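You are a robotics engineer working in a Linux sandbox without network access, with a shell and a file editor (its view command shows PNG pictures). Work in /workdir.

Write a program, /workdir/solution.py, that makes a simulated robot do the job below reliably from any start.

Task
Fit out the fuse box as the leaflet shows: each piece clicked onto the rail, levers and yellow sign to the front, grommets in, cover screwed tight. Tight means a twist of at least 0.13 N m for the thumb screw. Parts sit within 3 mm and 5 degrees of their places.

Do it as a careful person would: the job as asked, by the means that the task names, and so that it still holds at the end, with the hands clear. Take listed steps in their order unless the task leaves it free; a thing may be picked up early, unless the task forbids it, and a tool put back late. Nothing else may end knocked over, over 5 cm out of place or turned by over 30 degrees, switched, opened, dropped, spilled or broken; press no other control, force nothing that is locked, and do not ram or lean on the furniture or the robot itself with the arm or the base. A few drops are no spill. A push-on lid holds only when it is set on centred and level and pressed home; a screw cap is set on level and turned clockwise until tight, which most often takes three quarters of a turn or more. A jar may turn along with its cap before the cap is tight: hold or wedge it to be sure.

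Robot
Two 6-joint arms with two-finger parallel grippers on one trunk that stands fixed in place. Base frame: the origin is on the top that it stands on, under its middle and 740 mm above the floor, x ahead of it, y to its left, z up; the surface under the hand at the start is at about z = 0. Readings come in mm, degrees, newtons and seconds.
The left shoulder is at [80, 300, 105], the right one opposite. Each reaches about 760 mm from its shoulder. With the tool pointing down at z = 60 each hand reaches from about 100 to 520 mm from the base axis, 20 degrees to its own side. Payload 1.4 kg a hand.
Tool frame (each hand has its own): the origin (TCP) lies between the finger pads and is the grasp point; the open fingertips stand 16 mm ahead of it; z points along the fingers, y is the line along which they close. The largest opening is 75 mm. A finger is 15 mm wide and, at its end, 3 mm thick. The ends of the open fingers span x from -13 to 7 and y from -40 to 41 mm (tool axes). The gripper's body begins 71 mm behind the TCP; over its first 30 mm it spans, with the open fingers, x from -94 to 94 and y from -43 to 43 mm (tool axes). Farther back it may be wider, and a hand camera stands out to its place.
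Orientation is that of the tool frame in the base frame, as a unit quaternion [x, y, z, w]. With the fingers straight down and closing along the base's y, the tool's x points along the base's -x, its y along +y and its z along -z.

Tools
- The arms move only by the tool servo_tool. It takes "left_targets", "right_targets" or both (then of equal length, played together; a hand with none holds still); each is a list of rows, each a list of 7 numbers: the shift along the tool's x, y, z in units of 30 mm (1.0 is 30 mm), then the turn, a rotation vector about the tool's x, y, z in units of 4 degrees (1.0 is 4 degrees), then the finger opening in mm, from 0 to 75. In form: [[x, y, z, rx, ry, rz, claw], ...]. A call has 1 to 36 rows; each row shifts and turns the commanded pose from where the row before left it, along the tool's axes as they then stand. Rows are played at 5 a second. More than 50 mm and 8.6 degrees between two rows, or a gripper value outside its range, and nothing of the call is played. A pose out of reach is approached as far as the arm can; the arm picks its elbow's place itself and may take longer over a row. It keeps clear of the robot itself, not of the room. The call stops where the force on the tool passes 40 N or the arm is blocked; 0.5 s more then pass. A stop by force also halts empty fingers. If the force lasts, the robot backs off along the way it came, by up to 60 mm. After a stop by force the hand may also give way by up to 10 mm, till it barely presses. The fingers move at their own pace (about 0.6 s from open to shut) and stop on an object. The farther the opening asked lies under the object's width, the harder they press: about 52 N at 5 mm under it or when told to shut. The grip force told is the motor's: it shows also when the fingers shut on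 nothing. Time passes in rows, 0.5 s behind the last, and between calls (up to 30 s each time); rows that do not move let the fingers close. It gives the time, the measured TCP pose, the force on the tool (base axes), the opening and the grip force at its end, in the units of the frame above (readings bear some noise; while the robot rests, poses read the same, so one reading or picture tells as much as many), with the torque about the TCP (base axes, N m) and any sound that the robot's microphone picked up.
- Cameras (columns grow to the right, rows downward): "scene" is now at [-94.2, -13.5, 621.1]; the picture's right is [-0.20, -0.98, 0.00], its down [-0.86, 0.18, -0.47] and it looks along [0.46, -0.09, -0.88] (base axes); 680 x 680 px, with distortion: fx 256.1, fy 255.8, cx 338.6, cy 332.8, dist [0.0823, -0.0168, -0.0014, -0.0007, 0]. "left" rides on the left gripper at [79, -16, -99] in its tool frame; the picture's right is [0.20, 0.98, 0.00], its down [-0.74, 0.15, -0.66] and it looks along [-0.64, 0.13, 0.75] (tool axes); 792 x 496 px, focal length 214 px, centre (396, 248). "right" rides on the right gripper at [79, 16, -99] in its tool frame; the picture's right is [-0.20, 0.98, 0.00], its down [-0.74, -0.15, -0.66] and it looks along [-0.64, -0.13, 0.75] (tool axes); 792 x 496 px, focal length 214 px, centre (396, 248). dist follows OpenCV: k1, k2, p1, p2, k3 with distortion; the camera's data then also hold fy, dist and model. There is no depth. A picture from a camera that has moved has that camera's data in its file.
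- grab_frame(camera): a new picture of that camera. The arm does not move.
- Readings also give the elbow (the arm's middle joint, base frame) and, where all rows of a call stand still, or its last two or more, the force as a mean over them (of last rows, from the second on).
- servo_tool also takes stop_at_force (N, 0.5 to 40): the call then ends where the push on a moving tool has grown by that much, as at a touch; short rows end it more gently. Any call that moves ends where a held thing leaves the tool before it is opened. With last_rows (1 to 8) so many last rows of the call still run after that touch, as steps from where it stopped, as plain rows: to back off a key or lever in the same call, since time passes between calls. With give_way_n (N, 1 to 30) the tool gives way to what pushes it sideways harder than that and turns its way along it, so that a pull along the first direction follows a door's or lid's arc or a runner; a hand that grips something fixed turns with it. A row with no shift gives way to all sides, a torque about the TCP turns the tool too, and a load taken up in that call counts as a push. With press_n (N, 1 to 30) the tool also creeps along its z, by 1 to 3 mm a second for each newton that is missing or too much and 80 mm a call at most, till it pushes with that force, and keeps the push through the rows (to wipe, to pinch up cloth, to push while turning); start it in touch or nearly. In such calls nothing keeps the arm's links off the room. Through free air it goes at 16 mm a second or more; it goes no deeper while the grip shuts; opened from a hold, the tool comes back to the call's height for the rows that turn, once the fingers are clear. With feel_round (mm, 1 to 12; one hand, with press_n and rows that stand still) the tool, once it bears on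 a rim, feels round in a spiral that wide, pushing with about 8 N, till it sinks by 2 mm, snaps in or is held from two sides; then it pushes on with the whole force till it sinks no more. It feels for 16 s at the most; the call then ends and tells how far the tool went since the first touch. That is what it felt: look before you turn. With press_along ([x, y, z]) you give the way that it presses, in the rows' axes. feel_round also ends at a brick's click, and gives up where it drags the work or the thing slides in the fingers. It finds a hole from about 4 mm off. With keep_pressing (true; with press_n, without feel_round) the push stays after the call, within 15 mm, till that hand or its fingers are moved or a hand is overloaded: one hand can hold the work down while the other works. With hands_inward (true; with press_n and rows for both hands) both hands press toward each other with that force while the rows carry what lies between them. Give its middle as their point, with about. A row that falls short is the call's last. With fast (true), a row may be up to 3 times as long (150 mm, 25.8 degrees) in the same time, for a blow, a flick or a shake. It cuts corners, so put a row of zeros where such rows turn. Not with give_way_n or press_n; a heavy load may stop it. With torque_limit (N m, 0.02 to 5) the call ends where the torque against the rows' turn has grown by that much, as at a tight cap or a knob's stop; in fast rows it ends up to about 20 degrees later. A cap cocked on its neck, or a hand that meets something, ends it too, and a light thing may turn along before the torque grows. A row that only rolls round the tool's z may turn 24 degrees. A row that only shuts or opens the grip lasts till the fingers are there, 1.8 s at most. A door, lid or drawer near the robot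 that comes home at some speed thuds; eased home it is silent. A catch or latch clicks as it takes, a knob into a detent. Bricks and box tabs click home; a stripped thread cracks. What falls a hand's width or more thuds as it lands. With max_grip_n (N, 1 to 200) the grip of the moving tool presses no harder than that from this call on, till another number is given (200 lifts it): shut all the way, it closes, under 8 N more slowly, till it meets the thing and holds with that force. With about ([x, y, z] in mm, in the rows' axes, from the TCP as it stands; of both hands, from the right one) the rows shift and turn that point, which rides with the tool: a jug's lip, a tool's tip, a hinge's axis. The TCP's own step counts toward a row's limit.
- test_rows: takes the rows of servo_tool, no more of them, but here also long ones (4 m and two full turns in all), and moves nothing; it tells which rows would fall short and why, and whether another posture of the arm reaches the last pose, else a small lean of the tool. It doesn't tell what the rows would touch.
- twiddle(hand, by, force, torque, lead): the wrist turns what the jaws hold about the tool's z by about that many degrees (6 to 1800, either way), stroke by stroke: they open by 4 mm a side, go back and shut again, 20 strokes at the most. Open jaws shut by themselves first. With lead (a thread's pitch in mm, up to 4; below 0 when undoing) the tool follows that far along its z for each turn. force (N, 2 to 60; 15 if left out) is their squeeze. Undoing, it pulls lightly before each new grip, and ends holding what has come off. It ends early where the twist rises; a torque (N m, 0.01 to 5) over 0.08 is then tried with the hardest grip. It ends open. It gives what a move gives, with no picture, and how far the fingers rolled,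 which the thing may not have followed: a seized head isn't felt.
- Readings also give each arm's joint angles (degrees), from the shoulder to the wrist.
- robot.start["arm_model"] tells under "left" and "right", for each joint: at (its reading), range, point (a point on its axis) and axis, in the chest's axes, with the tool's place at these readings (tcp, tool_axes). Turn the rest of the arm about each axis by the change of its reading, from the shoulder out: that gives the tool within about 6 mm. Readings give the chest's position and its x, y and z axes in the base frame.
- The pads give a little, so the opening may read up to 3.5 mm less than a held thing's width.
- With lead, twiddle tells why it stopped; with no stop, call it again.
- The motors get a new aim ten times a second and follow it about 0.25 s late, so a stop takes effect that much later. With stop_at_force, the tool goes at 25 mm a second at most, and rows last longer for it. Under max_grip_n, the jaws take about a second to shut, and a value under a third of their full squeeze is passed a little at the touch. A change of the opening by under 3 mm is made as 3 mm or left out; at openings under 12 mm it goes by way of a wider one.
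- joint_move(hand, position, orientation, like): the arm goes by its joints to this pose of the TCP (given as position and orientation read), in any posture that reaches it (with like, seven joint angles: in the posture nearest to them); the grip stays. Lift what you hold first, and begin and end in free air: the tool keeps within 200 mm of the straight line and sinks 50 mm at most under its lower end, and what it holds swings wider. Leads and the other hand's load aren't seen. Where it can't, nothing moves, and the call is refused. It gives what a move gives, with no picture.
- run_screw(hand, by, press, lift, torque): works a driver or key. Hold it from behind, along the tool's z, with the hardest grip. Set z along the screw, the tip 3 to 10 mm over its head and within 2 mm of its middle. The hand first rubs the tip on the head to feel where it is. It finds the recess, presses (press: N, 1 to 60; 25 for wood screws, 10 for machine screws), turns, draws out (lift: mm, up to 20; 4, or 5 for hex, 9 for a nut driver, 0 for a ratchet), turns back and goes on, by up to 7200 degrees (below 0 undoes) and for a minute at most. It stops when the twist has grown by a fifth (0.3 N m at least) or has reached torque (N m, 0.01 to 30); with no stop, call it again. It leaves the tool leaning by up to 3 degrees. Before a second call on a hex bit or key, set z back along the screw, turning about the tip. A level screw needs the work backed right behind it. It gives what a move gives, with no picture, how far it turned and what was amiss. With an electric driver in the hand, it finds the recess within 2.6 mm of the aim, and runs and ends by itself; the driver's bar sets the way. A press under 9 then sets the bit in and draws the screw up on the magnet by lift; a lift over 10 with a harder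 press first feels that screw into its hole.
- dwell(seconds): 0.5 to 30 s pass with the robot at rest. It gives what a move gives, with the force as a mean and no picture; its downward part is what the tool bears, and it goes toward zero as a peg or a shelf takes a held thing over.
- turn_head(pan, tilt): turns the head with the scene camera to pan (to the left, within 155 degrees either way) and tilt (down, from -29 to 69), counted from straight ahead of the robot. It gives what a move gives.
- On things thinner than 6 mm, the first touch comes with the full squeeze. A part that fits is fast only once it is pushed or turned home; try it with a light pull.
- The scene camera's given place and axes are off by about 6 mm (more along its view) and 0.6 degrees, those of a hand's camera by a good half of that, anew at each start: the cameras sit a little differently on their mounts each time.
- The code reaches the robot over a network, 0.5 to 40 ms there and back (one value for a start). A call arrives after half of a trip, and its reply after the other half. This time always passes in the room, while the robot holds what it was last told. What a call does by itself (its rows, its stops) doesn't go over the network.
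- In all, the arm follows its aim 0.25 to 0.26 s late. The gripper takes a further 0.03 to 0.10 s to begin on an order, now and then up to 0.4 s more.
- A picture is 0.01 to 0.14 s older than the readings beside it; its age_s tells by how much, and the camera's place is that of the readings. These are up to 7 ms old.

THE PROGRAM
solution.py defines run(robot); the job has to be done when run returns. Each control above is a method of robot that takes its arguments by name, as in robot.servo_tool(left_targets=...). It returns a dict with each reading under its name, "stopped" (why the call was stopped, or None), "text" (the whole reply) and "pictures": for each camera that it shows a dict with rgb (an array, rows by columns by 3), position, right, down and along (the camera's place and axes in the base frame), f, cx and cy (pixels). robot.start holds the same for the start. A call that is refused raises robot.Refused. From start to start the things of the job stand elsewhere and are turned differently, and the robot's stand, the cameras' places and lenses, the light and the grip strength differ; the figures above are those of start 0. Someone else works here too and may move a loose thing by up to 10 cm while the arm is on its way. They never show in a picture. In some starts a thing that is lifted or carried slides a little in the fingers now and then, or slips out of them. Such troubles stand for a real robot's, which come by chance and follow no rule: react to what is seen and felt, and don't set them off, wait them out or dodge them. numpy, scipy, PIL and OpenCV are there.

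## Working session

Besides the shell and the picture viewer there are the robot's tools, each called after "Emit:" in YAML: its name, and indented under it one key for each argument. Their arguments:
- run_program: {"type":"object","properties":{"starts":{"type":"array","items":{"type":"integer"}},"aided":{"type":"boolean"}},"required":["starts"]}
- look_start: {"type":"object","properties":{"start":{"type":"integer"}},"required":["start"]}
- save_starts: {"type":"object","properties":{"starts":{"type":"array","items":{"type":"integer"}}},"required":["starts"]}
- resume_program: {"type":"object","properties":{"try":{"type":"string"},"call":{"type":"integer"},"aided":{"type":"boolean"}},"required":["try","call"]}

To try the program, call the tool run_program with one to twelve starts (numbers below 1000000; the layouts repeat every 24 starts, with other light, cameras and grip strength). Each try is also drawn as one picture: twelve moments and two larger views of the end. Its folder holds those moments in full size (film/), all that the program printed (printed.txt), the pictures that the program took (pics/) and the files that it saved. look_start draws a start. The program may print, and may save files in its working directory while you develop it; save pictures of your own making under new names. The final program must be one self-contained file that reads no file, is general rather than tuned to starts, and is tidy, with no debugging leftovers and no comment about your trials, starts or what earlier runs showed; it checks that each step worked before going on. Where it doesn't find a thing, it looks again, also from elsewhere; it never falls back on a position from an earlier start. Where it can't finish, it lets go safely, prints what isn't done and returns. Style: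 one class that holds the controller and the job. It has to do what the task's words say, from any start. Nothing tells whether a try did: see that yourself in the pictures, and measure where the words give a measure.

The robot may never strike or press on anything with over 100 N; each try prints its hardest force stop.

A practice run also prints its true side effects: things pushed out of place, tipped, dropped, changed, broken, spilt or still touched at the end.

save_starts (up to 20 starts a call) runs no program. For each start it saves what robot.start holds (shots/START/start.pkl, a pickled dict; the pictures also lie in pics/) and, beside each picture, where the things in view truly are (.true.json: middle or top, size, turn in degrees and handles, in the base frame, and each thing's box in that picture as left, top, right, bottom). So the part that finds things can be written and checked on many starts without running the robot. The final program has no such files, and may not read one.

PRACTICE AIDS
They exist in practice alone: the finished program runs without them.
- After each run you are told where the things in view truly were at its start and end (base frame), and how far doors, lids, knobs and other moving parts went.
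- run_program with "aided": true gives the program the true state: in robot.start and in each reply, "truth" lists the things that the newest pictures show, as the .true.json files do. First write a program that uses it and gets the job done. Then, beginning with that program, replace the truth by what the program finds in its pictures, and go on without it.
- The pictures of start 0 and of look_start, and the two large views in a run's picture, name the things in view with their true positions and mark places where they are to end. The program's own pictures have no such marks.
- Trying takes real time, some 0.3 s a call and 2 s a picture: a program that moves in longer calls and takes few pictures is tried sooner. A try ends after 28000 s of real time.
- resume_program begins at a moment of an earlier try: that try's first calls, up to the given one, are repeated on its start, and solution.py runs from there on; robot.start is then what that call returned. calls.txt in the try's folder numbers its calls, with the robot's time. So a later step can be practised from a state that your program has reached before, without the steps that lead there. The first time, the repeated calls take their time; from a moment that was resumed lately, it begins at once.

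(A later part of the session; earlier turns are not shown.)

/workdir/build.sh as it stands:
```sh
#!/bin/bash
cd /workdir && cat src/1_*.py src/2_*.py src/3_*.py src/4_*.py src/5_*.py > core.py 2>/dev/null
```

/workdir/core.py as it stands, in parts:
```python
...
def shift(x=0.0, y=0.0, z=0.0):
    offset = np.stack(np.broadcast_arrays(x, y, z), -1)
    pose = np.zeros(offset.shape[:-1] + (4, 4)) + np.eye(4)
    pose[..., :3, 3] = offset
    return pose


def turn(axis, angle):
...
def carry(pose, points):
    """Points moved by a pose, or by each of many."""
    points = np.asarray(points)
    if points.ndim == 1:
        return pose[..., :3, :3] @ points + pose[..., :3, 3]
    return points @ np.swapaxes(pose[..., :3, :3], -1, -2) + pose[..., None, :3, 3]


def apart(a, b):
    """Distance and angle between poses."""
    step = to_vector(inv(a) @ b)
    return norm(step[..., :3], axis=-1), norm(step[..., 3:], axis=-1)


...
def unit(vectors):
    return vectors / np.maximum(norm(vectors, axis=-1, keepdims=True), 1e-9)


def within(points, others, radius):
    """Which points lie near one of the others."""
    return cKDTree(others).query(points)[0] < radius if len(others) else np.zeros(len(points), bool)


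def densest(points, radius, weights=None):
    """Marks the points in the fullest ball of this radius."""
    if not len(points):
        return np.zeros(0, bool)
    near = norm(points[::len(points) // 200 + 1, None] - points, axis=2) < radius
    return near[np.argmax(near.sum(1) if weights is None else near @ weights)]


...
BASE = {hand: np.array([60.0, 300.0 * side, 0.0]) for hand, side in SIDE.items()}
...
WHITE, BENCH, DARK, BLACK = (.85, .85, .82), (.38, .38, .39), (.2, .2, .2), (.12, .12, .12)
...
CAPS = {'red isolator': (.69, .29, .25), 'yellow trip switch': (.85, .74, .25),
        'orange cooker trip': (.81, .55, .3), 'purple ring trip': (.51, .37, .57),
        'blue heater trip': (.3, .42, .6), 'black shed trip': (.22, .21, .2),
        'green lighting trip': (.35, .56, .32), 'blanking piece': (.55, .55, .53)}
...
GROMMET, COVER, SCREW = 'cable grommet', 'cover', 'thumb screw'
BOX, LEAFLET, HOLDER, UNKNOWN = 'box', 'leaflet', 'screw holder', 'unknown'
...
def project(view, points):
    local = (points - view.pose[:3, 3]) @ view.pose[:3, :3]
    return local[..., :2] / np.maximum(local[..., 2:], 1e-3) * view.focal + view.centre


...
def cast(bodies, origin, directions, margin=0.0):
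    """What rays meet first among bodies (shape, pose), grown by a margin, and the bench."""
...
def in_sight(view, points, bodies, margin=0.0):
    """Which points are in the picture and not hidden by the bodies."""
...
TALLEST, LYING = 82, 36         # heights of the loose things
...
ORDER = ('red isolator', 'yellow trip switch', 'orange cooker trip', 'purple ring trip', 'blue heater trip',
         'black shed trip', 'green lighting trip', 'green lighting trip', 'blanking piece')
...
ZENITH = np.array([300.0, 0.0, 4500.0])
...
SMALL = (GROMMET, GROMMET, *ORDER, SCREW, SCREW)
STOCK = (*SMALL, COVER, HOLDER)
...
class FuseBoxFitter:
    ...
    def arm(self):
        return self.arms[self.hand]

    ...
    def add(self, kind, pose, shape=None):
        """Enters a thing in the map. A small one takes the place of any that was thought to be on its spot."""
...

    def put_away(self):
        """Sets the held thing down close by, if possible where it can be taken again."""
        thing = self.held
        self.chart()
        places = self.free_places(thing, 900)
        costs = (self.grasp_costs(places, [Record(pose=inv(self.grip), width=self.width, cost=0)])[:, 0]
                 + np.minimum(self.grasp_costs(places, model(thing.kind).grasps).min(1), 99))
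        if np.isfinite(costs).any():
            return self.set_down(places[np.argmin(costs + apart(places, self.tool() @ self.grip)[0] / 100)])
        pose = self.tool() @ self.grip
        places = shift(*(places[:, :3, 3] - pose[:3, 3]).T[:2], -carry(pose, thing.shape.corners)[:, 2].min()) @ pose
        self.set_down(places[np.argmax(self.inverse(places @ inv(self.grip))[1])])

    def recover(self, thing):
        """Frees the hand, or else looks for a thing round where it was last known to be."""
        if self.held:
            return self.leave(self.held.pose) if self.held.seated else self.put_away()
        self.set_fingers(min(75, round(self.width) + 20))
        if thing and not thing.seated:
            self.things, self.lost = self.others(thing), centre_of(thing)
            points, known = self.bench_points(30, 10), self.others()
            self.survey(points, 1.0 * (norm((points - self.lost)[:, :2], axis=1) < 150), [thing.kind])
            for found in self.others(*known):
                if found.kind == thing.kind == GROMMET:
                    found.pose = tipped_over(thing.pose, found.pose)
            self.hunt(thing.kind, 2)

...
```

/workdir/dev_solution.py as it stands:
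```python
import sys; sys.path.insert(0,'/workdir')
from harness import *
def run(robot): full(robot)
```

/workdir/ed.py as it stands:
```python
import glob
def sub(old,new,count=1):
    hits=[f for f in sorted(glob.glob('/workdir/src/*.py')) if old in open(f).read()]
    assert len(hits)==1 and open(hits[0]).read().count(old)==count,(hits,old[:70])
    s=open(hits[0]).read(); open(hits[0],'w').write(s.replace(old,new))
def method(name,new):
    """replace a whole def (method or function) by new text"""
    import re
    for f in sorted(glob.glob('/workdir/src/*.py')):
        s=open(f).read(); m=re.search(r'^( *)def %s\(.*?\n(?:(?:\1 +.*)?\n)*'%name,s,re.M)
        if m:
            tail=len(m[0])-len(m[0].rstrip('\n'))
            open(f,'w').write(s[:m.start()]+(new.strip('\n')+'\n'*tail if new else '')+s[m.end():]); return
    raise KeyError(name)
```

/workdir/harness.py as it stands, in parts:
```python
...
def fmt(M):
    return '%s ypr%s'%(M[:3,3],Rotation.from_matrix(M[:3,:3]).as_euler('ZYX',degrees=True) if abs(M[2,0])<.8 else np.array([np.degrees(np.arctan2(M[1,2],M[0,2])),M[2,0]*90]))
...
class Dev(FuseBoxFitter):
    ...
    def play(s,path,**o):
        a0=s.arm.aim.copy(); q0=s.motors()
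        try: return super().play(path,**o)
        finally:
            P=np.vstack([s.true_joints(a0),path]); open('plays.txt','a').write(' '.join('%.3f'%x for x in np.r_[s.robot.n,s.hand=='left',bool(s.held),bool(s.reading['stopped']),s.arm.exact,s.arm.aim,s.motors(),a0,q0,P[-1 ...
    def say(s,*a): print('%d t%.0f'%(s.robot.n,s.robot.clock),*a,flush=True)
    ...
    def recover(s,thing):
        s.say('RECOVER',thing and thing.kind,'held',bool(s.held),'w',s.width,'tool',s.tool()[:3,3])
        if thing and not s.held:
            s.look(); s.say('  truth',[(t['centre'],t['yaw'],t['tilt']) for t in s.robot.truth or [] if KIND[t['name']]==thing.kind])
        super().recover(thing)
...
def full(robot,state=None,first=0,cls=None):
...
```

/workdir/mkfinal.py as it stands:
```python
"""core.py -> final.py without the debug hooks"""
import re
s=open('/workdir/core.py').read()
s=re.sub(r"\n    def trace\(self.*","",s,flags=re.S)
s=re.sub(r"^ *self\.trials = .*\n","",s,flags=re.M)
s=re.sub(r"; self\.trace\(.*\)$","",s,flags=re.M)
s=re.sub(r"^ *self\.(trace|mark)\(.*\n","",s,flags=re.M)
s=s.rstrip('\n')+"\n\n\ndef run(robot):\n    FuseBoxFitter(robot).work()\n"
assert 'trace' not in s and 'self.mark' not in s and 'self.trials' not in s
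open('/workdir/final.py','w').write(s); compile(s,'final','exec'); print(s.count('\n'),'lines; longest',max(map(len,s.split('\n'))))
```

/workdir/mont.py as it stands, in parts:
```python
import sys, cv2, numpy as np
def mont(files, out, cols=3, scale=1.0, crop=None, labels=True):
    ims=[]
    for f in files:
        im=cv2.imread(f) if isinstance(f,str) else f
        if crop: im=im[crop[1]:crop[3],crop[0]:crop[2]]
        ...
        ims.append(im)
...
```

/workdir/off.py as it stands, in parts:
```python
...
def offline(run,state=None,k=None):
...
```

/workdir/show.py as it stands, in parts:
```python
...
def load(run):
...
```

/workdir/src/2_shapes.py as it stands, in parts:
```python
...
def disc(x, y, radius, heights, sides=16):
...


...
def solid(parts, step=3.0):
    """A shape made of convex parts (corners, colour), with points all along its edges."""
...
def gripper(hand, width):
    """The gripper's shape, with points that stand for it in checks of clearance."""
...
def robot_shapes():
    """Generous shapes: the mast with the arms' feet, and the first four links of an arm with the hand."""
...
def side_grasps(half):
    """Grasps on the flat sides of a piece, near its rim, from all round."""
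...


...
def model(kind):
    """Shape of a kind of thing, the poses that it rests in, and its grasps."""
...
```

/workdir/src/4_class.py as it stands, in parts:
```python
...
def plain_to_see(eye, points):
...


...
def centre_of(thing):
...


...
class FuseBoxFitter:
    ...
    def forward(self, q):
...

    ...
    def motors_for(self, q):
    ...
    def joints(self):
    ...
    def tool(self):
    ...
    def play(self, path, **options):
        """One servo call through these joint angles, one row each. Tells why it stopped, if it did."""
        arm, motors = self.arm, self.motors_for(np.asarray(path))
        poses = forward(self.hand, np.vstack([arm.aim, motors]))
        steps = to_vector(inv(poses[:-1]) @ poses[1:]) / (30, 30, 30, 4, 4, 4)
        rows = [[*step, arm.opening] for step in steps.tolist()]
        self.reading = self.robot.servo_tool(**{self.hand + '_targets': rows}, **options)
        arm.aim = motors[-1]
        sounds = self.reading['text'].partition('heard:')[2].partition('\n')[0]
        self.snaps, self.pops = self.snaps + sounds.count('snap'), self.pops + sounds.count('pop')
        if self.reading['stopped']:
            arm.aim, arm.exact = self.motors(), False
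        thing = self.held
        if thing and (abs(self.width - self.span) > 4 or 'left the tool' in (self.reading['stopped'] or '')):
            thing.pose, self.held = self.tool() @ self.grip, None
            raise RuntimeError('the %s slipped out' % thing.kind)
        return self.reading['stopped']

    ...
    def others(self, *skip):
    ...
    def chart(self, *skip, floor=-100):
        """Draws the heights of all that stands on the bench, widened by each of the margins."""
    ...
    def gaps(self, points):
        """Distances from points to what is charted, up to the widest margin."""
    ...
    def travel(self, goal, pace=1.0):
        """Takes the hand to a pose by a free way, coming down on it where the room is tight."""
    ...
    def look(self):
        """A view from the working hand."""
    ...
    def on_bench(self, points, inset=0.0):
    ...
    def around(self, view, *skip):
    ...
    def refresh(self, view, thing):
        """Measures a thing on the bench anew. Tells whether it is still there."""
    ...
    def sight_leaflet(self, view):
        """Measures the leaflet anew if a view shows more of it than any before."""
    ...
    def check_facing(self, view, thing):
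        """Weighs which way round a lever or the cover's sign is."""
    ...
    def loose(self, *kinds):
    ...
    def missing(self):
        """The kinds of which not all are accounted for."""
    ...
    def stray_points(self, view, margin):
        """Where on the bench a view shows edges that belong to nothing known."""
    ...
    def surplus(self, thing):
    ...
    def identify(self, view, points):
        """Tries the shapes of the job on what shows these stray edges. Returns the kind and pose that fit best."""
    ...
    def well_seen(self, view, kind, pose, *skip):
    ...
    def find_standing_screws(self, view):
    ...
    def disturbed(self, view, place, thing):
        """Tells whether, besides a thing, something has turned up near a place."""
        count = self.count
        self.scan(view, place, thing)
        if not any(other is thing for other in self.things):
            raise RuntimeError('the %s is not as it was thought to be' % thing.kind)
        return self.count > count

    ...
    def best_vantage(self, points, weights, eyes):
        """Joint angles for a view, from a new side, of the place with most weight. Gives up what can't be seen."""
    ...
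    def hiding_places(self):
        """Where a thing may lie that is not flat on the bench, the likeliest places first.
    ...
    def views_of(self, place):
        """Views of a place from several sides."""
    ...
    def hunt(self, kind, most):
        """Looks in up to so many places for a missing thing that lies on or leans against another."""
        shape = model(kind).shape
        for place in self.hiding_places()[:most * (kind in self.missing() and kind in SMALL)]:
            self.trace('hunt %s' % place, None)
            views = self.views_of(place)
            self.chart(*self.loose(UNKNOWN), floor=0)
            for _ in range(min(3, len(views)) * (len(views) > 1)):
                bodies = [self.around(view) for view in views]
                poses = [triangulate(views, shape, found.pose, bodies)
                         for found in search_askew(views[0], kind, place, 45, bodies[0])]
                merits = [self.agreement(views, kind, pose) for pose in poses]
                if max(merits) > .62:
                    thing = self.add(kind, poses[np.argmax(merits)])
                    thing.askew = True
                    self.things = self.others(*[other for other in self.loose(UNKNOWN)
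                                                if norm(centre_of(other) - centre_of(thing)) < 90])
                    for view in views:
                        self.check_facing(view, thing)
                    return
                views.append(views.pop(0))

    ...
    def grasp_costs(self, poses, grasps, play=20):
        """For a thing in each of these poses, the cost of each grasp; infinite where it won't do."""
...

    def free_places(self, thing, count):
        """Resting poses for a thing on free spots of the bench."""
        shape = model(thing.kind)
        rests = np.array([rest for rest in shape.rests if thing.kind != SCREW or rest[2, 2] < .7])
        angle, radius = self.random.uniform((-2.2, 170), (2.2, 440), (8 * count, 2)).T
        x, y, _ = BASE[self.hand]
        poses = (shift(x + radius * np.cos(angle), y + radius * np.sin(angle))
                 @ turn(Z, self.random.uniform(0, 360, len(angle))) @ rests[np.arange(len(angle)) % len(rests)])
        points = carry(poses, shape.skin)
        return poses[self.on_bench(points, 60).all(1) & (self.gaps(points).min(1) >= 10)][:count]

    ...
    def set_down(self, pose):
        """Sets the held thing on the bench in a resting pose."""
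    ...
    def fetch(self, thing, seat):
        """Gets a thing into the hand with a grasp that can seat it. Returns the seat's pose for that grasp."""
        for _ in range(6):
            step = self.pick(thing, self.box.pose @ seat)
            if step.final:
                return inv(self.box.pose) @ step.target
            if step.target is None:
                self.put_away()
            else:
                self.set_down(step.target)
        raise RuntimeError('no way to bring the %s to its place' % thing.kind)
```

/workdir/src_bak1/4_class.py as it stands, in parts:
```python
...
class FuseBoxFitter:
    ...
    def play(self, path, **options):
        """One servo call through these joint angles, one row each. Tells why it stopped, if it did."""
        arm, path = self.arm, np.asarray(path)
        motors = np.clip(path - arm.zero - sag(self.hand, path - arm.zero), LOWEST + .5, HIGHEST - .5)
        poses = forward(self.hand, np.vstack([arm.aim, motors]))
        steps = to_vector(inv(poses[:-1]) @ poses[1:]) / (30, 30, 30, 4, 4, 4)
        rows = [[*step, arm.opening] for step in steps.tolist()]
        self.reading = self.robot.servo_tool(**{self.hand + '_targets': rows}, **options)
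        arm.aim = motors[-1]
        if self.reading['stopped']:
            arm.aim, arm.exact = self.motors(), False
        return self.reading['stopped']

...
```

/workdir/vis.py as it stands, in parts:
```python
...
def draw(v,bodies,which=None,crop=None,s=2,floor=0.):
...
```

```bash
cd /workdir && grep -n "CHECKPOINT s3" -A75 runs/055_start75/log.txt | grep -v "beside\|against\|touch\|hook\|level" | cut -c1-170 | tail -42; echo; grep -n "CHECKPOINT s1" -A22 runs/055_start76/log.txt | cut -c1-170; echo; grep -n "RECOVER" -A1 runs/055_start77/log.txt | cut -c1-150 | head -30
```

```text
199-339 t733 #57 see purple ring trip True 0.98 moved [ 0.7  0.6 -0.1 -0.2 -0.2 -0.2] facing 15.1 
200-   [346] STOP stopped in row 19 (left hand): the held thing left the tool; the commanded pose is now the measured one
201-Trying again: the orange cooker trip slipped out.
202-346 t746 RECOVER orange cooker trip held False w 0.0 tool [287.4 338.2 168.1]
203-347 t746   truth []
204-356 t761 #60 see purple ring trip True 0.95 moved [ 0.2 -1.4 -0.2  0.   0.1  0.2] facing 15.5 
205-356 t761 #60 id [467.3 444.9] 21 -> None | cabl 0.56/81/0.33/0.5 cabl 0.59/66/0.31/0.4
206-359 t778 #61 see black shed trip True 0.91 moved [ 0.3  2.9  2.3  0.1  0.  -0.5] facing 25.6 
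207-359 t778 #61 see green lighting trip True 0.88 moved [ 0.   0.6 -1.6  0.  -0.2 -0.1] facing 29.6 
208-359 t778 #61 see blanking piece True 0.95 moved [ 0.8  3.3 -2.3  0.4  0.  -0.3] facing 0.0 
209-359 t778 #61 id [481.6 480.3] 29 -> None | 
210-359 t778 #61 id [496.2 635.2] 26 -> None | cabl 0.42/72/0.34/0.6 cabl 0.43/63/0.43/0.5 thum 0.51/94/0.23/0.0
211-359 t778 #61 id [481.3 551.6] 21 -> None | 
212-359 t778 #61 id [390.4 606.8] 14 -> None | blac 0.47/8/0.57/0.0 cabl 0.42/60/0.39/1.0
213-359 t778 #61 id [526.4 699.2] 13 -> None | cabl 0.44/86/0.36/0.9 thum 0.50/79/0.32/0.9
214-362 t815 #62 leaflet 132 
215-362 t815 #62 see black shed trip True 0.90 moved [-0.1 -1.6  0.1  0.3 -0.1  0.1] facing 32.5 
216-362 t815 #62 see green lighting trip True 0.96 moved [-1.3 -0.2  1.   0.1  0.2  0.2] facing 35.1 
217-362 t815 #62 see blanking piece True 0.94 moved [-1.1 -0.5  0.8  0.3  0.   0.1] facing 0.0 
218-374 t840 #65 see green lighting trip True 0.88 moved [-0.3  1.   1.6 -0.1  0.  -0.1] facing 10.7 
219-374 t840 #65 id [184.3 749.7] 26 -> None | blue 0.64/79/0.81/0.1
220-378 t855 #66 see cover True 0.83 moved [-1.  -0.6 -0.3 -0.1  0.2  0. ] facing 12.1 
221-378 t855 #66 see screw holder True 0.86 moved [ 0.6 -1.3  1.  -0.6 -0.2 -0.3] facing 0.0 
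222-378 t855 #66 see thumb screw True 0.80 moved [ 0.1 -1.   1.1 -0.   0.   0. ] facing 0.0 
223-378 t855 #66 see screw holder True 0.86 moved [ 0. -0. -0. -0.  0. -0.] facing 0.0 
224-378 t855 #66 see thumb screw True 0.79 moved [ 0.5 -0.5  0.8 -0.1 -0.   0. ] facing 0.0 
225-382 t865 #67 see blue heater trip True 0.97 moved [ 0.4 -0.7 -1.1 -0.  -0.1  0.3] facing 21.3 
226-382 t865 #67 see purple ring trip True 0.99 moved [-0.2  0.2 -0.3  0.2 -0.2 -0.2] facing 16.5 
227-382 t865 #67 id [351.  807.3] 17 -> None | 
228-385 t879 #68 id [583.9 168.7] 20 -> None | 
229-391 t900 #70 see black shed trip True 0.93 moved [-0.8 -0.1 -0.3 -0.2 -0.3  0.4] facing 36.5 
230-391 t900 #70 see green lighting trip True 0.90 moved [-0.1  0.1  0.1 -0.   0.1 -0. ] facing 38.7 
231-391 t900 #70 see green lighting trip True 0.84 moved [ 0.2  0.6 -3.7  0.2 -0.1  0.2] facing 13.1 
232-391 t900 #70 see blanking piece True 0.98 moved [-0.5  0.1 -0.  -0.1  0.1  0. ] facing 0.0 
233-401 t921 #73 see cover True 0.77 moved [ 0.1  0.2  0.1 -0.  -0.2  0.1] facing 18.3 
234-406 t934 #74 see green lighting trip True 0.93 moved [-1.1  0.2 -1.4  0.2  0.2 -0.5] facing 13.1 
235-406 t934 #74 id [415.3 736.6] 16 -> green lighting trip | gree 0.89/139/0.75/0.3
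236-409 t948 #75 see blue heater trip True 0.80 moved [-0.1  0.5  1.4  0.1  0.4 -0.5] facing 21.0 
237-409 t948 #75 see green lighting trip True 0.86 moved [ 1.2 -0.8  0.9 -0.2 -0.2  0.6] facing 14.8 
238-409 t948 #75 see green lighting trip True 0.94 moved [ 0.6 -2.3  0.7 -0.3 -0.1 -0.1] facing 4.2 
239-409 t948 #75 id [173.1 761.7] 17 -> None | blue 0.73/35/0.78/0.0 cabl 0.46/48/0.38/0.8 cabl 0.42/48/0.60/0.8
240-413 t961 #76 see blue heater trip True 0.76 moved [ 1.3  0.1  0.5 -0.5 -0.3  0.1] facing 24.3 

96:143 t362 CHECKPOINT s1 call 143
97-143 t362 plan red isolator left cost inf lean 12 w 45 final 3.1s
98-143 t362 DRAG red isolator [503.1 708.7] [-77.9 -45. ] lean 40 ytilt 0.00
99-147 t372 #30 see red isolator True 0.93 moved [-0.7  0.   1.3  0.1  0.2  0.1] facing 1.2 
100-150 t377 on top  lag [-10.3  -7.1 -25.5] F [-6.1, -6.8, 1.3] w 10.0
101-151 t381 dragged  lag [-21.4 -14.4 -26.5] F [4.6, 5.2, 4.9] w 10.0
102-154 t385 #31 see red isolator True 0.91 moved [ 0.  0. -0. -0. -0.  0.] facing 0.7 
103-154 t385 plan red isolator left cost 31.8 lean -70 w 44.0 [100.9 648.2  17.7] ypr[-36.7  90. ] 2.6s
104-157 t392 #32 see red isolator True 0.91 moved [-0.8  0.7  1.1 -0.2  0.   0.1] facing 0.7 
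105-157 t392 #32 see black shed trip True 0.94 moved [-1.2 -1.9  0.2 -0.2 -0.2 -0. ] facing 1.8 
106-157 t392 #32 see blue heater trip True 0.64 moved [-2.5 -1.9 -1.1 -0.   0.3 -0.4] facing 15.3 
107-   [166] STOP stopped in row 9 (left hand): the held thing left the tool; the commanded pose is now the measured one
108-Trying again: the red isolator slipped out.
109-166 t405 RECOVER red isolator held False w 0.0 tool [278.2 652.7  87.9]
110-167 t405   truth []
111-173 t412 #34 see black shed trip True 0.79 moved [ 1.6 -0.2  1.  -0.3 -0.4  0.2] facing 5.0 
112-173 t412 #34 see green lighting trip False 0.34 moved [-0.  0.  0.  0.  0.  0.] facing 1.7 
113-173 t412 #34 id [424.4 654.6] 97 -> None | red  0.57/207/0.76/1.0 cabl 0.46/92/0.42/0.5 cabl 0.61/125/0.36/0.5 cabl 0.46/103/0.37/0.7
114-173 t412 #34 id [360.5 644.9] 78 -> None | red  0.58/209/0.76/0.6
115-173 t412 #34 id [446.4 732.4] 69 -> None | 
116-173 t412 #34 id [348.5 698.1] 63 -> None | 
117-173 t412 #34 id [456.2 684.8] 26 -> None | red  0.58/209/0.76/1.0 cabl 0.41/80/0.42/0.7 cabl 0.48/100/0.39/0.9 cabl 0.43/90/0.34/0.9 thum 0.65/97/-0.04/0.3
118-173 t412 #34 id [393.2 729.2] 24 -> None | 

116:155 t367 RECOVER red isolator held False w 0.0 tool [326.8   9.9 166.7]
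117-156 t367   truth []
--
171:265 t587 RECOVER orange cooker trip held False w 0.0 tool [ 100.5 -129.5   40.6]
172-266 t587   truth []
--
406:845 t1524 RECOVER thumb screw held True w 17.8 tool [ 297.8 -487.7  105. ]
407-849 t1532 #111 grip 0.35 n37 [ 0.  0. -0. -0. -0.  0.] w 17.8
--
409:850 t1535 RECOVER thumb screw held True w 17.8 tool [ 453.9 -528.4   43. ]
410-854 t1542 #112 grip 0.39 n44 [ 0.  0. -0. -0. -0.  0.] w 17.8
--
412:855 t1546 RECOVER thumb screw held True w 17.8 tool [ 444.2 -535.9   42.6]
413-859 t1552 #113 grip 0.30 n32 [ 0.  0. -0. -0. -0.  0.] w 17.8
--
415:860 t1556 RECOVER thumb screw held True w 17.8 tool [ 430.3 -560.    44.1]
416-864 t1562 #114 grip 0.32 n34 [ 0.  0. -0. -0. -0.  0.] w 17.8
--
418:865 t1565 RECOVER thumb screw held True w 17.8 tool [ 424.6 -569.2   43.8]
419-869 t1572 #115 grip 0.62 n62 [-2.8  0.5 13.5  0.  -0.3 -0. ] w 17.8
--
422:877 t1583 RECOVER thumb screw held False w 37.8 tool [ 443.7 -494.6   78.2]
423-878 t1583   truth []
--
442:912 t1696 RECOVER thumb screw held False w 50.0 tool [ 388.7 -485.7   61.6]
443-913 t1696   truth []
--
458:936 t1783 RECOVER None held False w 50.8 tool [ 451.7 -556.4   75.1]
459-939 t1790 END cpu 574
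```

```bash
cd /workdir && cat > a_slips2.py <<'E'
from off import *
for f in sorted(glob.glob('runs/05[2-5]_start*/log.txt')):
    L=open(f).read().split('\n'); P={int(float(l.split()[0])):np.array(l.split(),float) for l in open(f.replace('log.txt','plays.txt'))}
    for i,l in enumerate(L):
        m=re.match(r' +\[(\d+)\] STOP stopped in row (\d+) \((\w+) hand\): the held thing left',l)
        if not m: continue
        r=next((x for x in L[i:i+4] if 'RECOVER' in x),None)
        if not r: continue
        kind=r.split('RECOVER ')[1].split(' held')[0]; tool=np.array(r.split('tool [')[1].strip(']').split(),float)
        g=next((x for x in L[i:i+60] if '-> '+kind in x),None); n=int(m[1]); row=P.get(n)
        start=forward(m[3],row[23:29])[:3,3] if row is not None else None
        if g:
            p=np.array(g.split('id [')[1].split(']')[0].split(),float); u=unit((tool-start)[:2]); d=p-tool[:2]
            print(f[5:16],kind[:6],'row',m[2],'way %.0f'%norm((tool-start)[:2]),'z %.0f'%tool[2],'along %.0f across %.0f'%(d@u,d[0]*u[1]-d[1]*u[0]))
E
python a_slips2.py
```

```text
054_start0/ purple row 6 way 13 z 41 along -11 across 3
054_start0/ purple row 6 way 16 z 44 along -10 across -2
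055_start72 yellow row 1 way 13 z 109 along 32 across -8
055_start72 green  row 5 way 21 z 87 along -8 across 10
055_start72 blanki row 9 way 21 z 118 along 14 across 15Traceback (most recent call last):
  File "/workdir/a_slips2.py", line 3, in <module>
    L=open(f).read().split('\n'); P={int(float(l.split()[0])):np.array(l.split(),float) for l in open(f.replace('log.txt','plays.txt'))}
                                                                                                 ~~~~^^^^^^^^^^^^^^^^^^^^^^^^^^^^^^^^^^
FileNotFoundError: [Errno 2] No such file or directory: 'runs/055_start74/plays.txt'
```

```bash
cd /workdir && sed -i "s/^    L=open(f).read()/    if not os.path.exists(f.replace('log.txt','plays.txt')): continue\n    L=open(f).read()/" a_slips2.py && python a_slips2.py
```

```text
054_start0/ purple row 6 way 13 z 41 along -11 across 3
054_start0/ purple row 6 way 16 z 44 along -10 across -2
055_start72 yellow row 1 way 13 z 109 along 32 across -8
055_start72 green  row 5 way 21 z 87 along -8 across 10
055_start72 blanki row 9 way 21 z 118 along 14 across 15
055_start75 orange row 9 way 86 z 77 along -77 across -44
055_start75 orange row 5 way 27 z 82 along -24 across -54
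055_start77 red is row 10 way 44 z 167 along -31 across -59
055_start77 orange row 6 way 4 z 41 along 55 across -21
055_start78 yellow row 8 way 54 z 81 along -33 across 1
055_start79 purple row 5 way 18 z 96 along 29 across -51
055_start81 purple row 5 way 18 z 43 along 40 across 44
055_start81 blue h row 7 way 28 z 118 along -16 across 2
055_start81 black  row 6 way 19 z 75 along 5 across -1
055_start81 green  row 1 way 12 z 40 along -12 across 6
```

```bash
cd /workdir && cat > e2.py <<'E'
from ed import *
sub('''        arm, motors = self.arm, self.motors_for(np.asarray(path))
''','''        arm, path = self.arm, np.asarray(path)
        motors = self.motors_for(path)
''')
sub('''            thing.pose, self.held = self.tool() @ self.grip, None
            raise RuntimeError('the %s slipped out' % thing.kind)''','''            passed = np.argmin(abs(path - self.joints()).max(1))
            thing.pose, self.held = self.forward(path[max(passed - 2, 0)]) @ self.grip, None
            raise RuntimeError('the %s slipped out' % thing.kind)''')
E
python e2.py && ./build.sh && cat >> harness.py <<'E'
def after_slip(run,state,k,kind,where):
    """a Dev class that begins with the map of picture k and a thing lost at a place"""
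    class D(Dev):
        def restore(s,path):
            super().restore(path); m=pickle.load(open('/workdir/runs/%s/log/%03d.pkl'%(run,k),'rb')); s.things=[]
            for kd,p,seated in m['things']:
                t=Record(kind=kd,pose=p,shape=model(kd).shape,seated=seated,askew=False,facing=5.,edges=200); s.things.append(t)
                if kd==BOX: s.box=t
            s.arm.aim,s.arm.exact,s.arm.opening=s.motors(),False,round(s.width); s.k=k
            t=min(s.loose(kind),key=lambda t:norm(centre_of(t)-where)); t.pose=shift(*np.array(where)-centre_of(t))@t.pose; s.recover(t)
    return D
E
cat > solution.py <<'E'
import sys; sys.path.insert(0,'/workdir')
from harness import *
def run(robot): full(robot,'/workdir/runs/055_start75/state_s3.pkl',4,stop_after(after_slip('055_start75','s3',58,ORDER[2],(250,340,150)),'s5'))
def stop_after(cls,name):
    class D(cls):
        def mark(s,n):
            if n==name: raise LookupError('enough')
    return D
E
grep -n "CHECKPOINT s[0-9]* " runs/055_start75/log.txt; ls runs/055_start75/log | sed -n 113,120p | tr '\n' ' '
```

```text
106:132 t390 CHECKPOINT s0 call 132
124:159 t431 CHECKPOINT s1 call 159
148:207 t513 CHECKPOINT s2 call 207
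165:256 t591 CHECKPOINT s3 call 256
057.pkl 057.png 058.pkl 058.png 059.pkl 059.png 060.pkl 060.png 
```

Emit:
resume_program:
  try: "055_start75"
  call: 346

```text
start 75: the program ran to its end; ended at 3027 s after 484 calls; force stops 0; side effects: none; picture: runs/059_start75/film.png
truly, at the start (base frame, mm): cable grommet middle [335.0, -82.0, 13.0], turned -92.0 degrees; cable grommet middle [295.0, -104.0, 13.0], turned -104.0 degrees; fuse box cover middle [230.0, 88.0, 10.0], turned -17.0 degrees; isolator middle [224.0, 823.0, 18.0], turned -111.0 degrees; trip switch middle [79.0, 514.0, 18.0], turned 18.0 degrees; cooker trip middle [251.0, 706.0, 9.0], turned 125.0 degrees; ring trip middle [217.0, 591.0, 9.0], turned 57.0 degrees; heater trip middle [134.0, 758.0, 9.0], turned 6.0 degrees; shed trip middle [343.0, 619.0, 9.0], turned -176.0 degrees; lighting trip middle [461.0, 690.0, 9.0], turned -113.0 degrees; lighting trip middle [410.0, 837.0, 9.0], turned -54.0 degrees; blanking piece middle [414.0, 511.0, 9.0], turned -119.0 degrees; thumb screw middle [220.0, -63.0, 19.0], turned -90.0 degrees; thumb screw middle [220.0, -117.0, 19.0], turned -90.0 degrees; leaflet middle [579.0, 400.0, 133.0], turned -90.0 degrees
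truly, at the end (base frame, mm): cable grommet middle [358.0, 410.0, 56.0], turned 90.0 degrees; cable grommet middle [358.0, 290.0, 56.0], turned -90.0 degrees; fuse box cover middle [230.0, 88.0, 10.0], turned -17.0 degrees; isolator middle [285.0, 269.0, 55.0], turned -90.0 degrees; trip switch middle [285.0, 305.0, 55.0], turned -90.0 degrees; cooker trip middle [285.0, 332.0, 55.0], turned -90.0 degrees; ring trip middle [285.0, 350.0, 55.0], turned -90.0 degrees; heater trip middle [134.0, 758.0, 9.0], turned 6.0 degrees; lighting trip middle [461.0, 690.0, 9.0], turned -113.0 degrees; lighting trip middle [410.0, 837.0, 9.0], turned -54.0 degrees; blanking piece middle [414.0, 511.0, 9.0], turned -119.0 degrees; thumb screw middle [220.0, -63.0, 19.0], turned -90.0 degrees; thumb screw middle [220.0, -117.0, 19.0], turned -90.0 degrees
275 t776 SNATCH cost 3.1 slant 1 w 17 [-15.7 -15 | the orange cooker trip did not sta | 480 t2061 SNATCH cost 1.3 slant 1 w 17 [ 5.2 22. | the orange cooker trip did not sta | Stopped: enough. | 740 t3026 END cpu 2070
```

```bash
cd /workdir; grep -v " see \| id \|beside\|against\|touch\|hook\|level" runs/059_start75/log.txt | cut -c1-190 | awk '/agreement/{n++; if(n>60) next} {print}' | head -120
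```

```text
256 t746 RECOVER orange cooker trip held False w 0.0 tool [287.1 338.4 168.1]
257 t746   truth []
263 t756 hunt [250. 340.  15.]
275 t776 agreement [235. 329.  50.] [0.92, 0.89, 0.84, 0.69]
275 t776 agreement [235. 329.  50.] [0.91, 0.89, 0.84, 0.67]
275 t776 agreement [292. 361.  53.] [0.42, 0.2, 0.0, 0.26]
275 t776 agreement [292. 361.  53.] [0.42, 0.18, 0.0, 0.26]
275 t776 plan orange cooker trip left cost inf lean 12 w 45 final 2.0s
275 t776 SNATCH cost 3.1 slant 1 w 17 [-15.7 -15.3 130.3  70.5  12.1 -69.8]
288 t830 #66 grip 0.80 n173 [ 2.4 -0.  -0.2  0.4 -0.2  0. ] w 17.0
Trying again: the orange cooker trip did not stay as it was set down.
296 t841 RECOVER orange cooker trip held False w 37.0 tool [417.3 390.8 108.9]
297 t841   truth []
359 t1309 hunt [412.9 426.4   0. ]
373 t1339 hunt [325.3 384.   15. ]
385 t1390 agreement [347. 369.  96.] [0.77, 0.13, 0.15, 0.12]
385 t1390 agreement [349. 368.  90.] [0.77, 0.12, 0.13, 0.14]
385 t1390 agreement [315. 391.  89.] [0.61, 0.0, 0.32, 0.2]
385 t1390 agreement [315. 391.  89.] [0.61, 0.0, 0.29, 0.19]
385 t1390 agreement [298. 352. 100.] [0.13, 0.0, 0.14, 0.0]
385 t1390 agreement [298. 352. 100.] [0.12, 0.0, 0.08, 0.0]
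385 t1390 agreement [335. 412.  57.] [0.44, 0.16, 0.1, 0.19]
385 t1390 agreement [354. 341.  89.] [0.69, 0.14, 0.0, 0.12]
385 t1390 agreement [357. 334.  98.] [0.7, 0.17, 0.0, 0.1]
385 t1390 agreement [357. 332. 104.] [0.65, 0.15, 0.11, 0.13]
385 t1390 agreement [354. 337.  95.] [0.67, 0.14, 0.08, 0.15]
468 t2015 hunt [425.4 435.    0. ]
480 t2061 agreement [416. 401.  35.] [0.87, 0.95, 0.82, 0.95]
480 t2061 agreement [416. 401.  35.] [0.84, 0.95, 0.76, 0.95]
480 t2061 agreement [415. 378.  72.] [0.0, 0.05, 0.1, 0.15]
480 t2061 agreement [413. 376.  75.] [0.17, 0.06, 0.1, 0.16]
480 t2061 plan orange cooker trip left cost inf lean 12 w 45 final 2.7s
480 t2061 SNATCH cost 1.3 slant 1 w 17 [ 5.2 22.7 99.9 57.  43.6 88. ]
495 t2116 #125 grip 0.66 n172 [-2.1 -0.1  0.6  0.2 -1.9 -0.2] w 17.0
Trying again: the orange cooker trip did not stay as it was set down.
502 t2125 RECOVER orange cooker trip held False w 37.0 tool [225.7 691.   79.3]
503 t2125   truth []
584 t2746 hunt [214.5 726.8   0. ]
599 t2778 agreement [223. 705.  36.] [0.9, 0.88, 0.95, 0.92]
599 t2778 agreement [223. 705.  36.] [0.89, 0.84, 0.95, 0.88]
599 t2778 agreement [222. 714.  47.] [0.4, 0.1, 0.55, 0.0]
599 t2778 agreement [222. 715.  44.] [0.41, 0.13, 0.62, 0.0]
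599 t2778 plan orange cooker trip left cost 32.7 lean -54 w 44.0 [119.9 647.7   8.7] ypr[178.1 -90. ] 2.5s
613 t2829 #157 grip 0.82 n110 [ 1.9  0.1  2.1 -0.1 -0.2  0.1] w 43.2
621 t2839 plan orange cooker trip left cost 17.2 lean -56 w 45 [126.8 641.3   0. ] ypr[48.1  0.   0. ] 3.0s
636 t2866 #160 grip 0.71 n145 [ 3.3  0.   2.4  0.2 -0.  -0.4] w 44.0
644 t2875 plan orange cooker trip left cost 4.7 lean -12 w 45 final 0.1s
658 t2898 #163 grip 0.65 n106 [-0.3  0.1 -1.1 -0.1 -0.4  0.1] w 44.3
658 t2898 #163 box 0.83 n246 [-0.1  0.2 -0.2  0.1  0.1 -0.1]
   [665] heard: snap
665 t2910 pressed [-1.1 -1.5 -1.2 -0.2  0.1 -0.2] lag [-19.1  -5.2 -26.3] F [-1.1, 1.3, 19.9] w 44.3
666 t2911 relaxed [-2.  -0.2  0.6  0.3  0.3 -0.1] lag [ 0.5 -1.6 -0.5] F [2.3, -0.4, 2.2] w 44.3
668 t2914 plan purple ring trip left cost 29.3 lean -90 w 45 [186.7 584.1   8.7] ypr[174.3  90. ] 2.4s
683 t2941 #165 grip 0.83 n200 [-0.3  0.  -0.3  0.3  0.3 -1. ] w 44.6
689 t2949 plan purple ring trip left cost 16.6 lean -56 w 45 [163.2 592.7   0. ] ypr[-166.6    0.     0. ] 3.0s
704 t2974 #168 grip 0.76 n149 [ 1.6 -0.   1.2  0.1 -0.4 -0.4] w 44.0
711 t2983 plan purple ring trip left cost 4.2 lean 12 w 45 final 0.1s
725 t3004 #171 grip 0.59 n115 [-1.   0.2 -0.7  0.   0.9 -0.1] w 44.3
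725 t3004 #171 box 0.99 n188 [-0.6  0.6 -0.2  0.1 -0.1  0. ]
   [733] heard: snap
733 t3016 pressed [ 2.4 -1.8 -3.8 -0.6 -0.7 -0.2] lag [-34.7  -6.9 -32.6] F [-1.9, 1.2, 25.1] w 44.3
734 t3018 relaxed [-0.1  2.   0.1  0.6 -0.2 -0. ] lag [-1.1 -0.5 -0. ] F [2.6, 1.8, 2.3] w 44.3
Stopped: enough.
Not done: blue heater trip, black shed trip, green lighting trip, green lighting trip, blanking piece, secure, cover, thumb screw, thumb screw, tighten, tighten.
736 t3021 RECOVER None held False w 56.4 tool [287.8 337.  118.7]
740 t3026 END cpu 2070
```

```bash
cd /workdir && python - <<'E'
from off import *
for k in range(60,127):
    m=pickle.load(open('runs/059_start75/log/%03d.pkl'%k,'rb'))
    if 355<m['call']<376 or 466<m['call']<482: print(k,m['call'],m['pose'][:3,3],[ (t[0][:6],t[1][:3,3].round().tolist()) for t in m['things'] if norm(t[1][:2,3]-(416,401))<100])
E
grep -n " id " runs/059_start75/log.txt | awk '{print $1}' | wc -l; grep "^3[0-5][0-9] .* id " runs/059_start75/log.txt | cut -c1-130 | head -24
```

```text
86 356 [189.5 770.6 302.9] [('cable ', [361.0, 407.0, 43.0]), ('blanki', [417.0, 449.0, 0.0])]
87 359 [105.2 646.6 207.9] [('cable ', [361.0, 407.0, 43.0]), ('blanki', [417.0, 449.0, 0.0])]
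88 363 [438.3 426.4 235.3] [('cable ', [361.0, 407.0, 43.0]), ('blanki', [417.0, 449.0, 0.0])]
89 367 [385.9 526.1 204. ] [('cable ', [361.0, 407.0, 43.0]), ('blanki', [417.0, 449.0, 0.0])]
90 370 [377.  259.  189.8] [('cable ', [361.0, 407.0, 43.0]), ('blanki', [417.0, 449.0, 0.0])]
91 373 [332.  352.9 249. ] [('cable ', [361.0, 407.0, 43.0]), ('blanki', [417.0, 449.0, 0.0])]
119 468 [459.  375.8 318.8] [('cable ', [361.0, 407.0, 43.0])]
120 471 [355.8 317.4 175.4] [('cable ', [361.0, 407.0, 43.0])]
121 474 [352.1 408.  255.5] [('cable ', [361.0, 407.0, 43.0])]
122 477 [421.4 528.9 221.4] [('cable ', [361.0, 407.0, 43.0])]
123 480 [487.7 419.8 209.2] [('cable ', [361.0, 407.0, 43.0])]
217
301 t847 #69 id [424.1 392.1] 198 -> None | 
301 t847 #69 id [434.7 452.2] 77 -> None | 
301 t847 #69 id [404.4 427.2] 24 -> None | 
304 t878 #70 id [414.2 431.6] 216 -> blanking piece | blan 0.81/214/0.66/1.0 cabl 0.43/48/0.39/0.3 thum 0.49/76/0.30/0.4
304 t878 #70 id [419.6 357.6] 34 -> None | 
304 t878 #70 id [479.9 536.1] 23 -> None | 
304 t878 #70 id [479.7 463.7] 18 -> None | blan 0.60/57/0.21/0.0 thum 0.47/51/0.37/0.4
304 t878 #70 id [479.4 393.4] 14 -> None | 
304 t878 #70 id [479.  235.9] 14 -> None | thum 0.56/84/0.27/0.3
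307 t911 #71 id [400.1 489.4] 283 -> blanking piece | blan 1.00/187/0.93/1.0 cabl 0.58/82/0.30/0.6
307 t911 #71 id [419.4 425.6] 188 -> None | 
307 t911 #71 id [433.8 366.4] 82 -> None | 
307 t911 #71 id [440.  316.9] 32 -> None | 
311 t946 #72 id [417.  386.6] 167 -> None | 
311 t946 #72 id [427.6 448.9] 127 -> None | thum 0.43/67/0.24/0.6
311 t946 #72 id [463.  369.5] 40 -> None | cabl 0.42/72/0.40/0.6 cabl 0.40/72/0.40/0.6
311 t946 #72 id [468.6 433.4] 19 -> None | cabl 0.40/66/0.43/0.9
311 t946 #72 id [505.2 622.4] 16 -> None | 
314 t981 #73 id [419.3 418.9] 144 -> None | 
314 t981 #73 id [453.2 359.7] 38 -> None | blan 0.48/80/0.48/0.1 cabl 0.43/87/0.11/0.4
314 t981 #73 id [492.7 599.9] 13 -> None | 
314 t981 #73 id [578.4 612.1] 13 -> None | 
314 t981 #73 id [420.9 344.8] 13 -> None | 
318 t1015 #74 id [414.3 411.8] 115 -> None | red  0.50/130/-0.02/0.8 blan 0.47/87/0.24/1.0
```

```bash
cd /workdir && python - <<'E'
from off import *
ims=[]
for k in (70,88,89,90,121,122):
    v=load('59',k); c=project(v,np.array([416,420,30.])); crop=(*np.maximum(c-(128,80),0).astype(int),*np.minimum(c+(128,80),v.size).astype(int))
    ims.append(draw(v,[(t[0],t[1]) for t in v.meta['things'] if t[0]==ORDER[8]],crop,(520,325)))
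mont(ims,'v/a.png',3)
E
```

```text
(no output)
```

View /workdir/v/a.png

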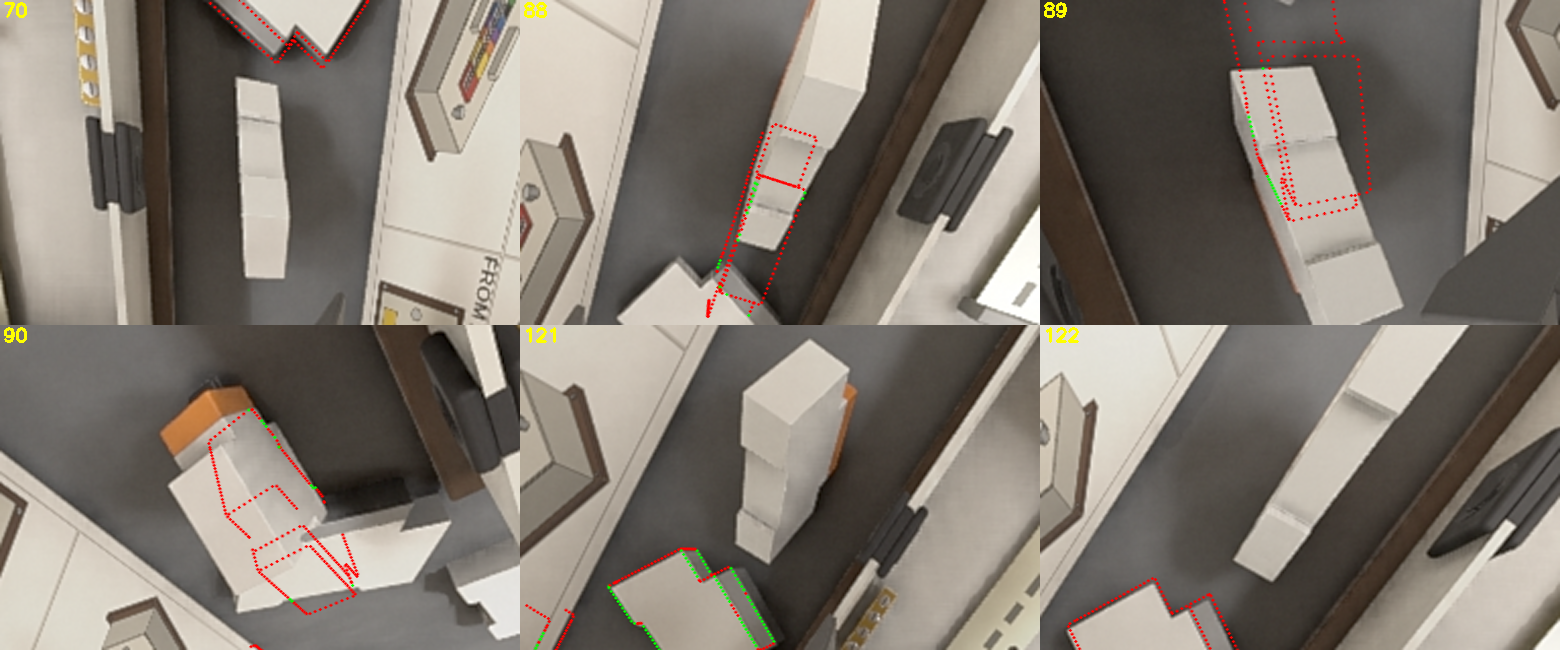

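```bash
cd /workdir && cat > e2.py <<'E'
from ed import *
method('scan','''
    def scan(self, view, place, radius, *skip):
        """Checks the known things that a view shows round a place, and adds new ones.

        Returns the points that it can make nothing of.
        """
        def near(points, more=0):
            return norm((points - place)[..., :2], axis=-1) < radius + more

        for thing in self.loose():
            if (near(thing.pose[:3, 3], 30 + thing.shape.radius) and not any(thing is other for other in skip)
                    and self.well_seen(view, thing.kind, thing.pose, thing)
                    and (self.surveying or thing.kind != HOLDER)
                    and (self.surveying and self.surplus(thing) or not self.refresh(view, thing))):
                self.things = self.others(thing)
        puzzles = np.zeros((0, 3))
        for _ in range(16):
            if self.surveying:
                self.find_standing_screws(view)
            points = self.stray_points(view, 5)
            points = points[plain_to_see(view.pose[:3, 3], points) & ~within(points, puzzles, 3) & near(points)]
            points = points[densest(points, 35)]
            if len(points) < (12 if self.surveying else 40):
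                break
            found = self.identify(view, points)
            if found:
                self.check_facing(view, self.add(found.kind, found.pose))
            else:
                puzzles = np.vstack([puzzles, points])
        return np.vstack([puzzles] + [centre_of(thing) for thing in self.loose() if self.surplus(thing)])
''')
sub("self.scan(view, place, thing)","self.scan(view, place, 100, thing)")
method('survey','''
    def survey(self, points, weights, wanted=STOCK, most=24):
        """Looks at points of the bench until they have been seen well, or the wanted kinds of things are all found.

        What stays a puzzle from several sides is charted as an unknown obstacle.
        """
        self.things = self.others(*[thing for thing in self.loose(UNKNOWN)
                                    if within([centre_of(thing)], points[weights > 0], 40)[0]])
        middle, radius = points.mean(0), norm(points - points.mean(0), axis=1).max() + 40
        self.surveying, eyes, failures = True, [], np.zeros(len(points))
        while len(eyes) < most and self.missing() & set(wanted):
            bodies = [(thing.shape, thing.pose) for thing in self.things]
            bodies += [(shape, np.eye(4)) for shape in robot_shapes()[0]]
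            weights[(cast(bodies, ZENITH, unit(points - ZENITH), 12).body >= 0) & (weights < 2.5)] = 0
            goal = self.best_vantage(points, weights, eyes)
            if goal is None:
                break
            eyes.append((self.forward(goal) @ self.arm.mount)[:3, 3])
            try:
                self.travel(self.forward(goal))
            except RuntimeError:
                continue
            view = self.look()
            self.sight_leaflet(view)
            puzzling = within(points, self.scan(view, middle, radius), 24)
            seen = plain_to_see(eyes[-1], points) & in_sight(view, points, self.around(view, *self.loose()), 5)
            failures = np.where(seen, (failures + 1) * puzzling, failures)
            weights[:] = np.where(puzzling, (7 - 2 * failures) * (failures < 3), weights * np.where(seen, 0, .97))
        self.things = self.others(*self.loose(UNKNOWN) * (not self.missing()))
        for point in points[failures >= 3] if self.missing() else ():
            self.add(UNKNOWN, np.eye(4), solid([(disc(*point[:2], 16, (0, LYING), 8), DARK)], 99))
        self.surveying = False
''')
sub('''            self.survey(points, 1.0 * (norm((points - self.lost)[:, :2], axis=1) < 150), [thing.kind])''',
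'''            points = points[np.argsort(norm(points - self.lost, axis=1))[:100]]
            self.survey(points, np.ones(len(points)), [thing.kind], 6)''')
sub('''            views = self.views_of(place)
''','''            views = self.views_of(place)
            self.things = self.others(*[thing for thing in self.loose(*SMALL)
                                        if self.surplus(thing) and norm(centre_of(thing) - place) < 90])
''')
method('free_places','''
    def free_places(self, thing, count, rests=None):
        """Poses for a thing on free spots of the bench, in its resting poses or in these."""
        shape = model(thing.kind)
        rests = np.array(rests or [rest for rest in shape.rests if thing.kind != SCREW or rest[2, 2] < .7])
        angle, radius = self.random.uniform((-2.2, 170), (2.2, 440), (8 * count, 2)).T
        x, y, _ = BASE[self.hand]
        poses = (shift(x + radius * np.cos(angle), y + radius * np.sin(angle))
                 @ turn(Z, self.random.uniform(0, 360, len(angle))) @ rests[np.arange(len(angle)) % len(rests)])
        points = carry(poses, shape.skin)
        return poses[self.on_bench(points, 60).all(1) & self.clear_below(points)][:count]
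''')
sub("self.clear_below(points)","(self.gaps(points).min(1) >= 10)")
method('put_away','''
    def put_away(self):
        """Sets the held thing down close by, where it can be taken again; if need be, tilted as it is held."""
        thing, tool = self.held, self.tool()
        pose, fingers = tool @ self.grip, carry(tool, gripper(self.hand, round(self.width)).skin)
        lowest = min(carry(pose, thing.shape.corners)[:, Z].min(), fingers[:, Z].min() - 4)
        self.chart()
        for rests in (None, [shift(*-carry(pose, thing.shape.middle)[:2], -lowest) @ pose]):
            places = self.free_places(thing, 900, rests)
            costs = (self.grasp_costs(places, [Record(pose=inv(self.grip), width=self.width, cost=0)])[:, 0]
                     + np.minimum(self.grasp_costs(places, model(thing.kind).grasps).min(1), 99))
            if np.isfinite(costs).any():
                thing.askew = bool(rests)
                return self.set_down(places[np.argmin(costs + apart(places, pose)[0] / 100)])
        raise RuntimeError('no room to set the %s down' % thing.kind)
''')
E
python e2.py && ./build.sh && python mkfinal.py && python - <<'E'
from off import *
s=offline('55:75','s3'); s.fitter=s.hand; s.lost=None
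for kind,tilt in((ORDER[3],135),(ORDER[3],0),(SCREW,180)):
    thing=s.loose(kind)[0]; p=shift(200,600,150)@turn(X,tilt); G=model(kind).grasps+(side_grasps(8.7) if kind in CAPS else [])
    c=s.chart(thing) or s.grasp_costs(p[None],G)[0]; g=G[c.argmin()]; s.held=thing; s.grip=inv(g.pose); s.tool=lambda: p@g.pose; s.reading=dict(s.reading,left_width=g.width)
    s.set_down=lambda q: print(kind,g.lean,g.width,thing.askew,fmt(q),carry(q,thing.shape.corners)[:,2].min()); s.put_away(); s.held=None
s.lost=np.array([250,340,150.]); print(s.hiding_places()[:8]); s.lost=None; print(s.hiding_places())
E
```

```text
2295 lines; longest 136
purple ring trip 90 17.4 True [230.7 609.2  60.4] ypr[-31.6   0.  135. ] -7.105427357601002e-15
purple ring trip -60 17.4 False [228.1 586.7   0. ] ypr[-84.9   0.    0. ] 0.0
thumb screw -135 18.6 False [186.9 631.1   9.3] ypr[144.8 -90. ] 0.0
[[250.  340.   15. ]
 [249.2 310.   15. ]
 [249.3 384.   15. ]
 [325.2 310.   15. ]
 [325.3 384.   15. ]
 [249.2 237.   15. ]
 [249.3 457.   15. ]
 [325.2 237.   15. ]]
[]
```

```bash
cd /workdir && cp dev_solution.py solution.py
```

```text
(no output)
```

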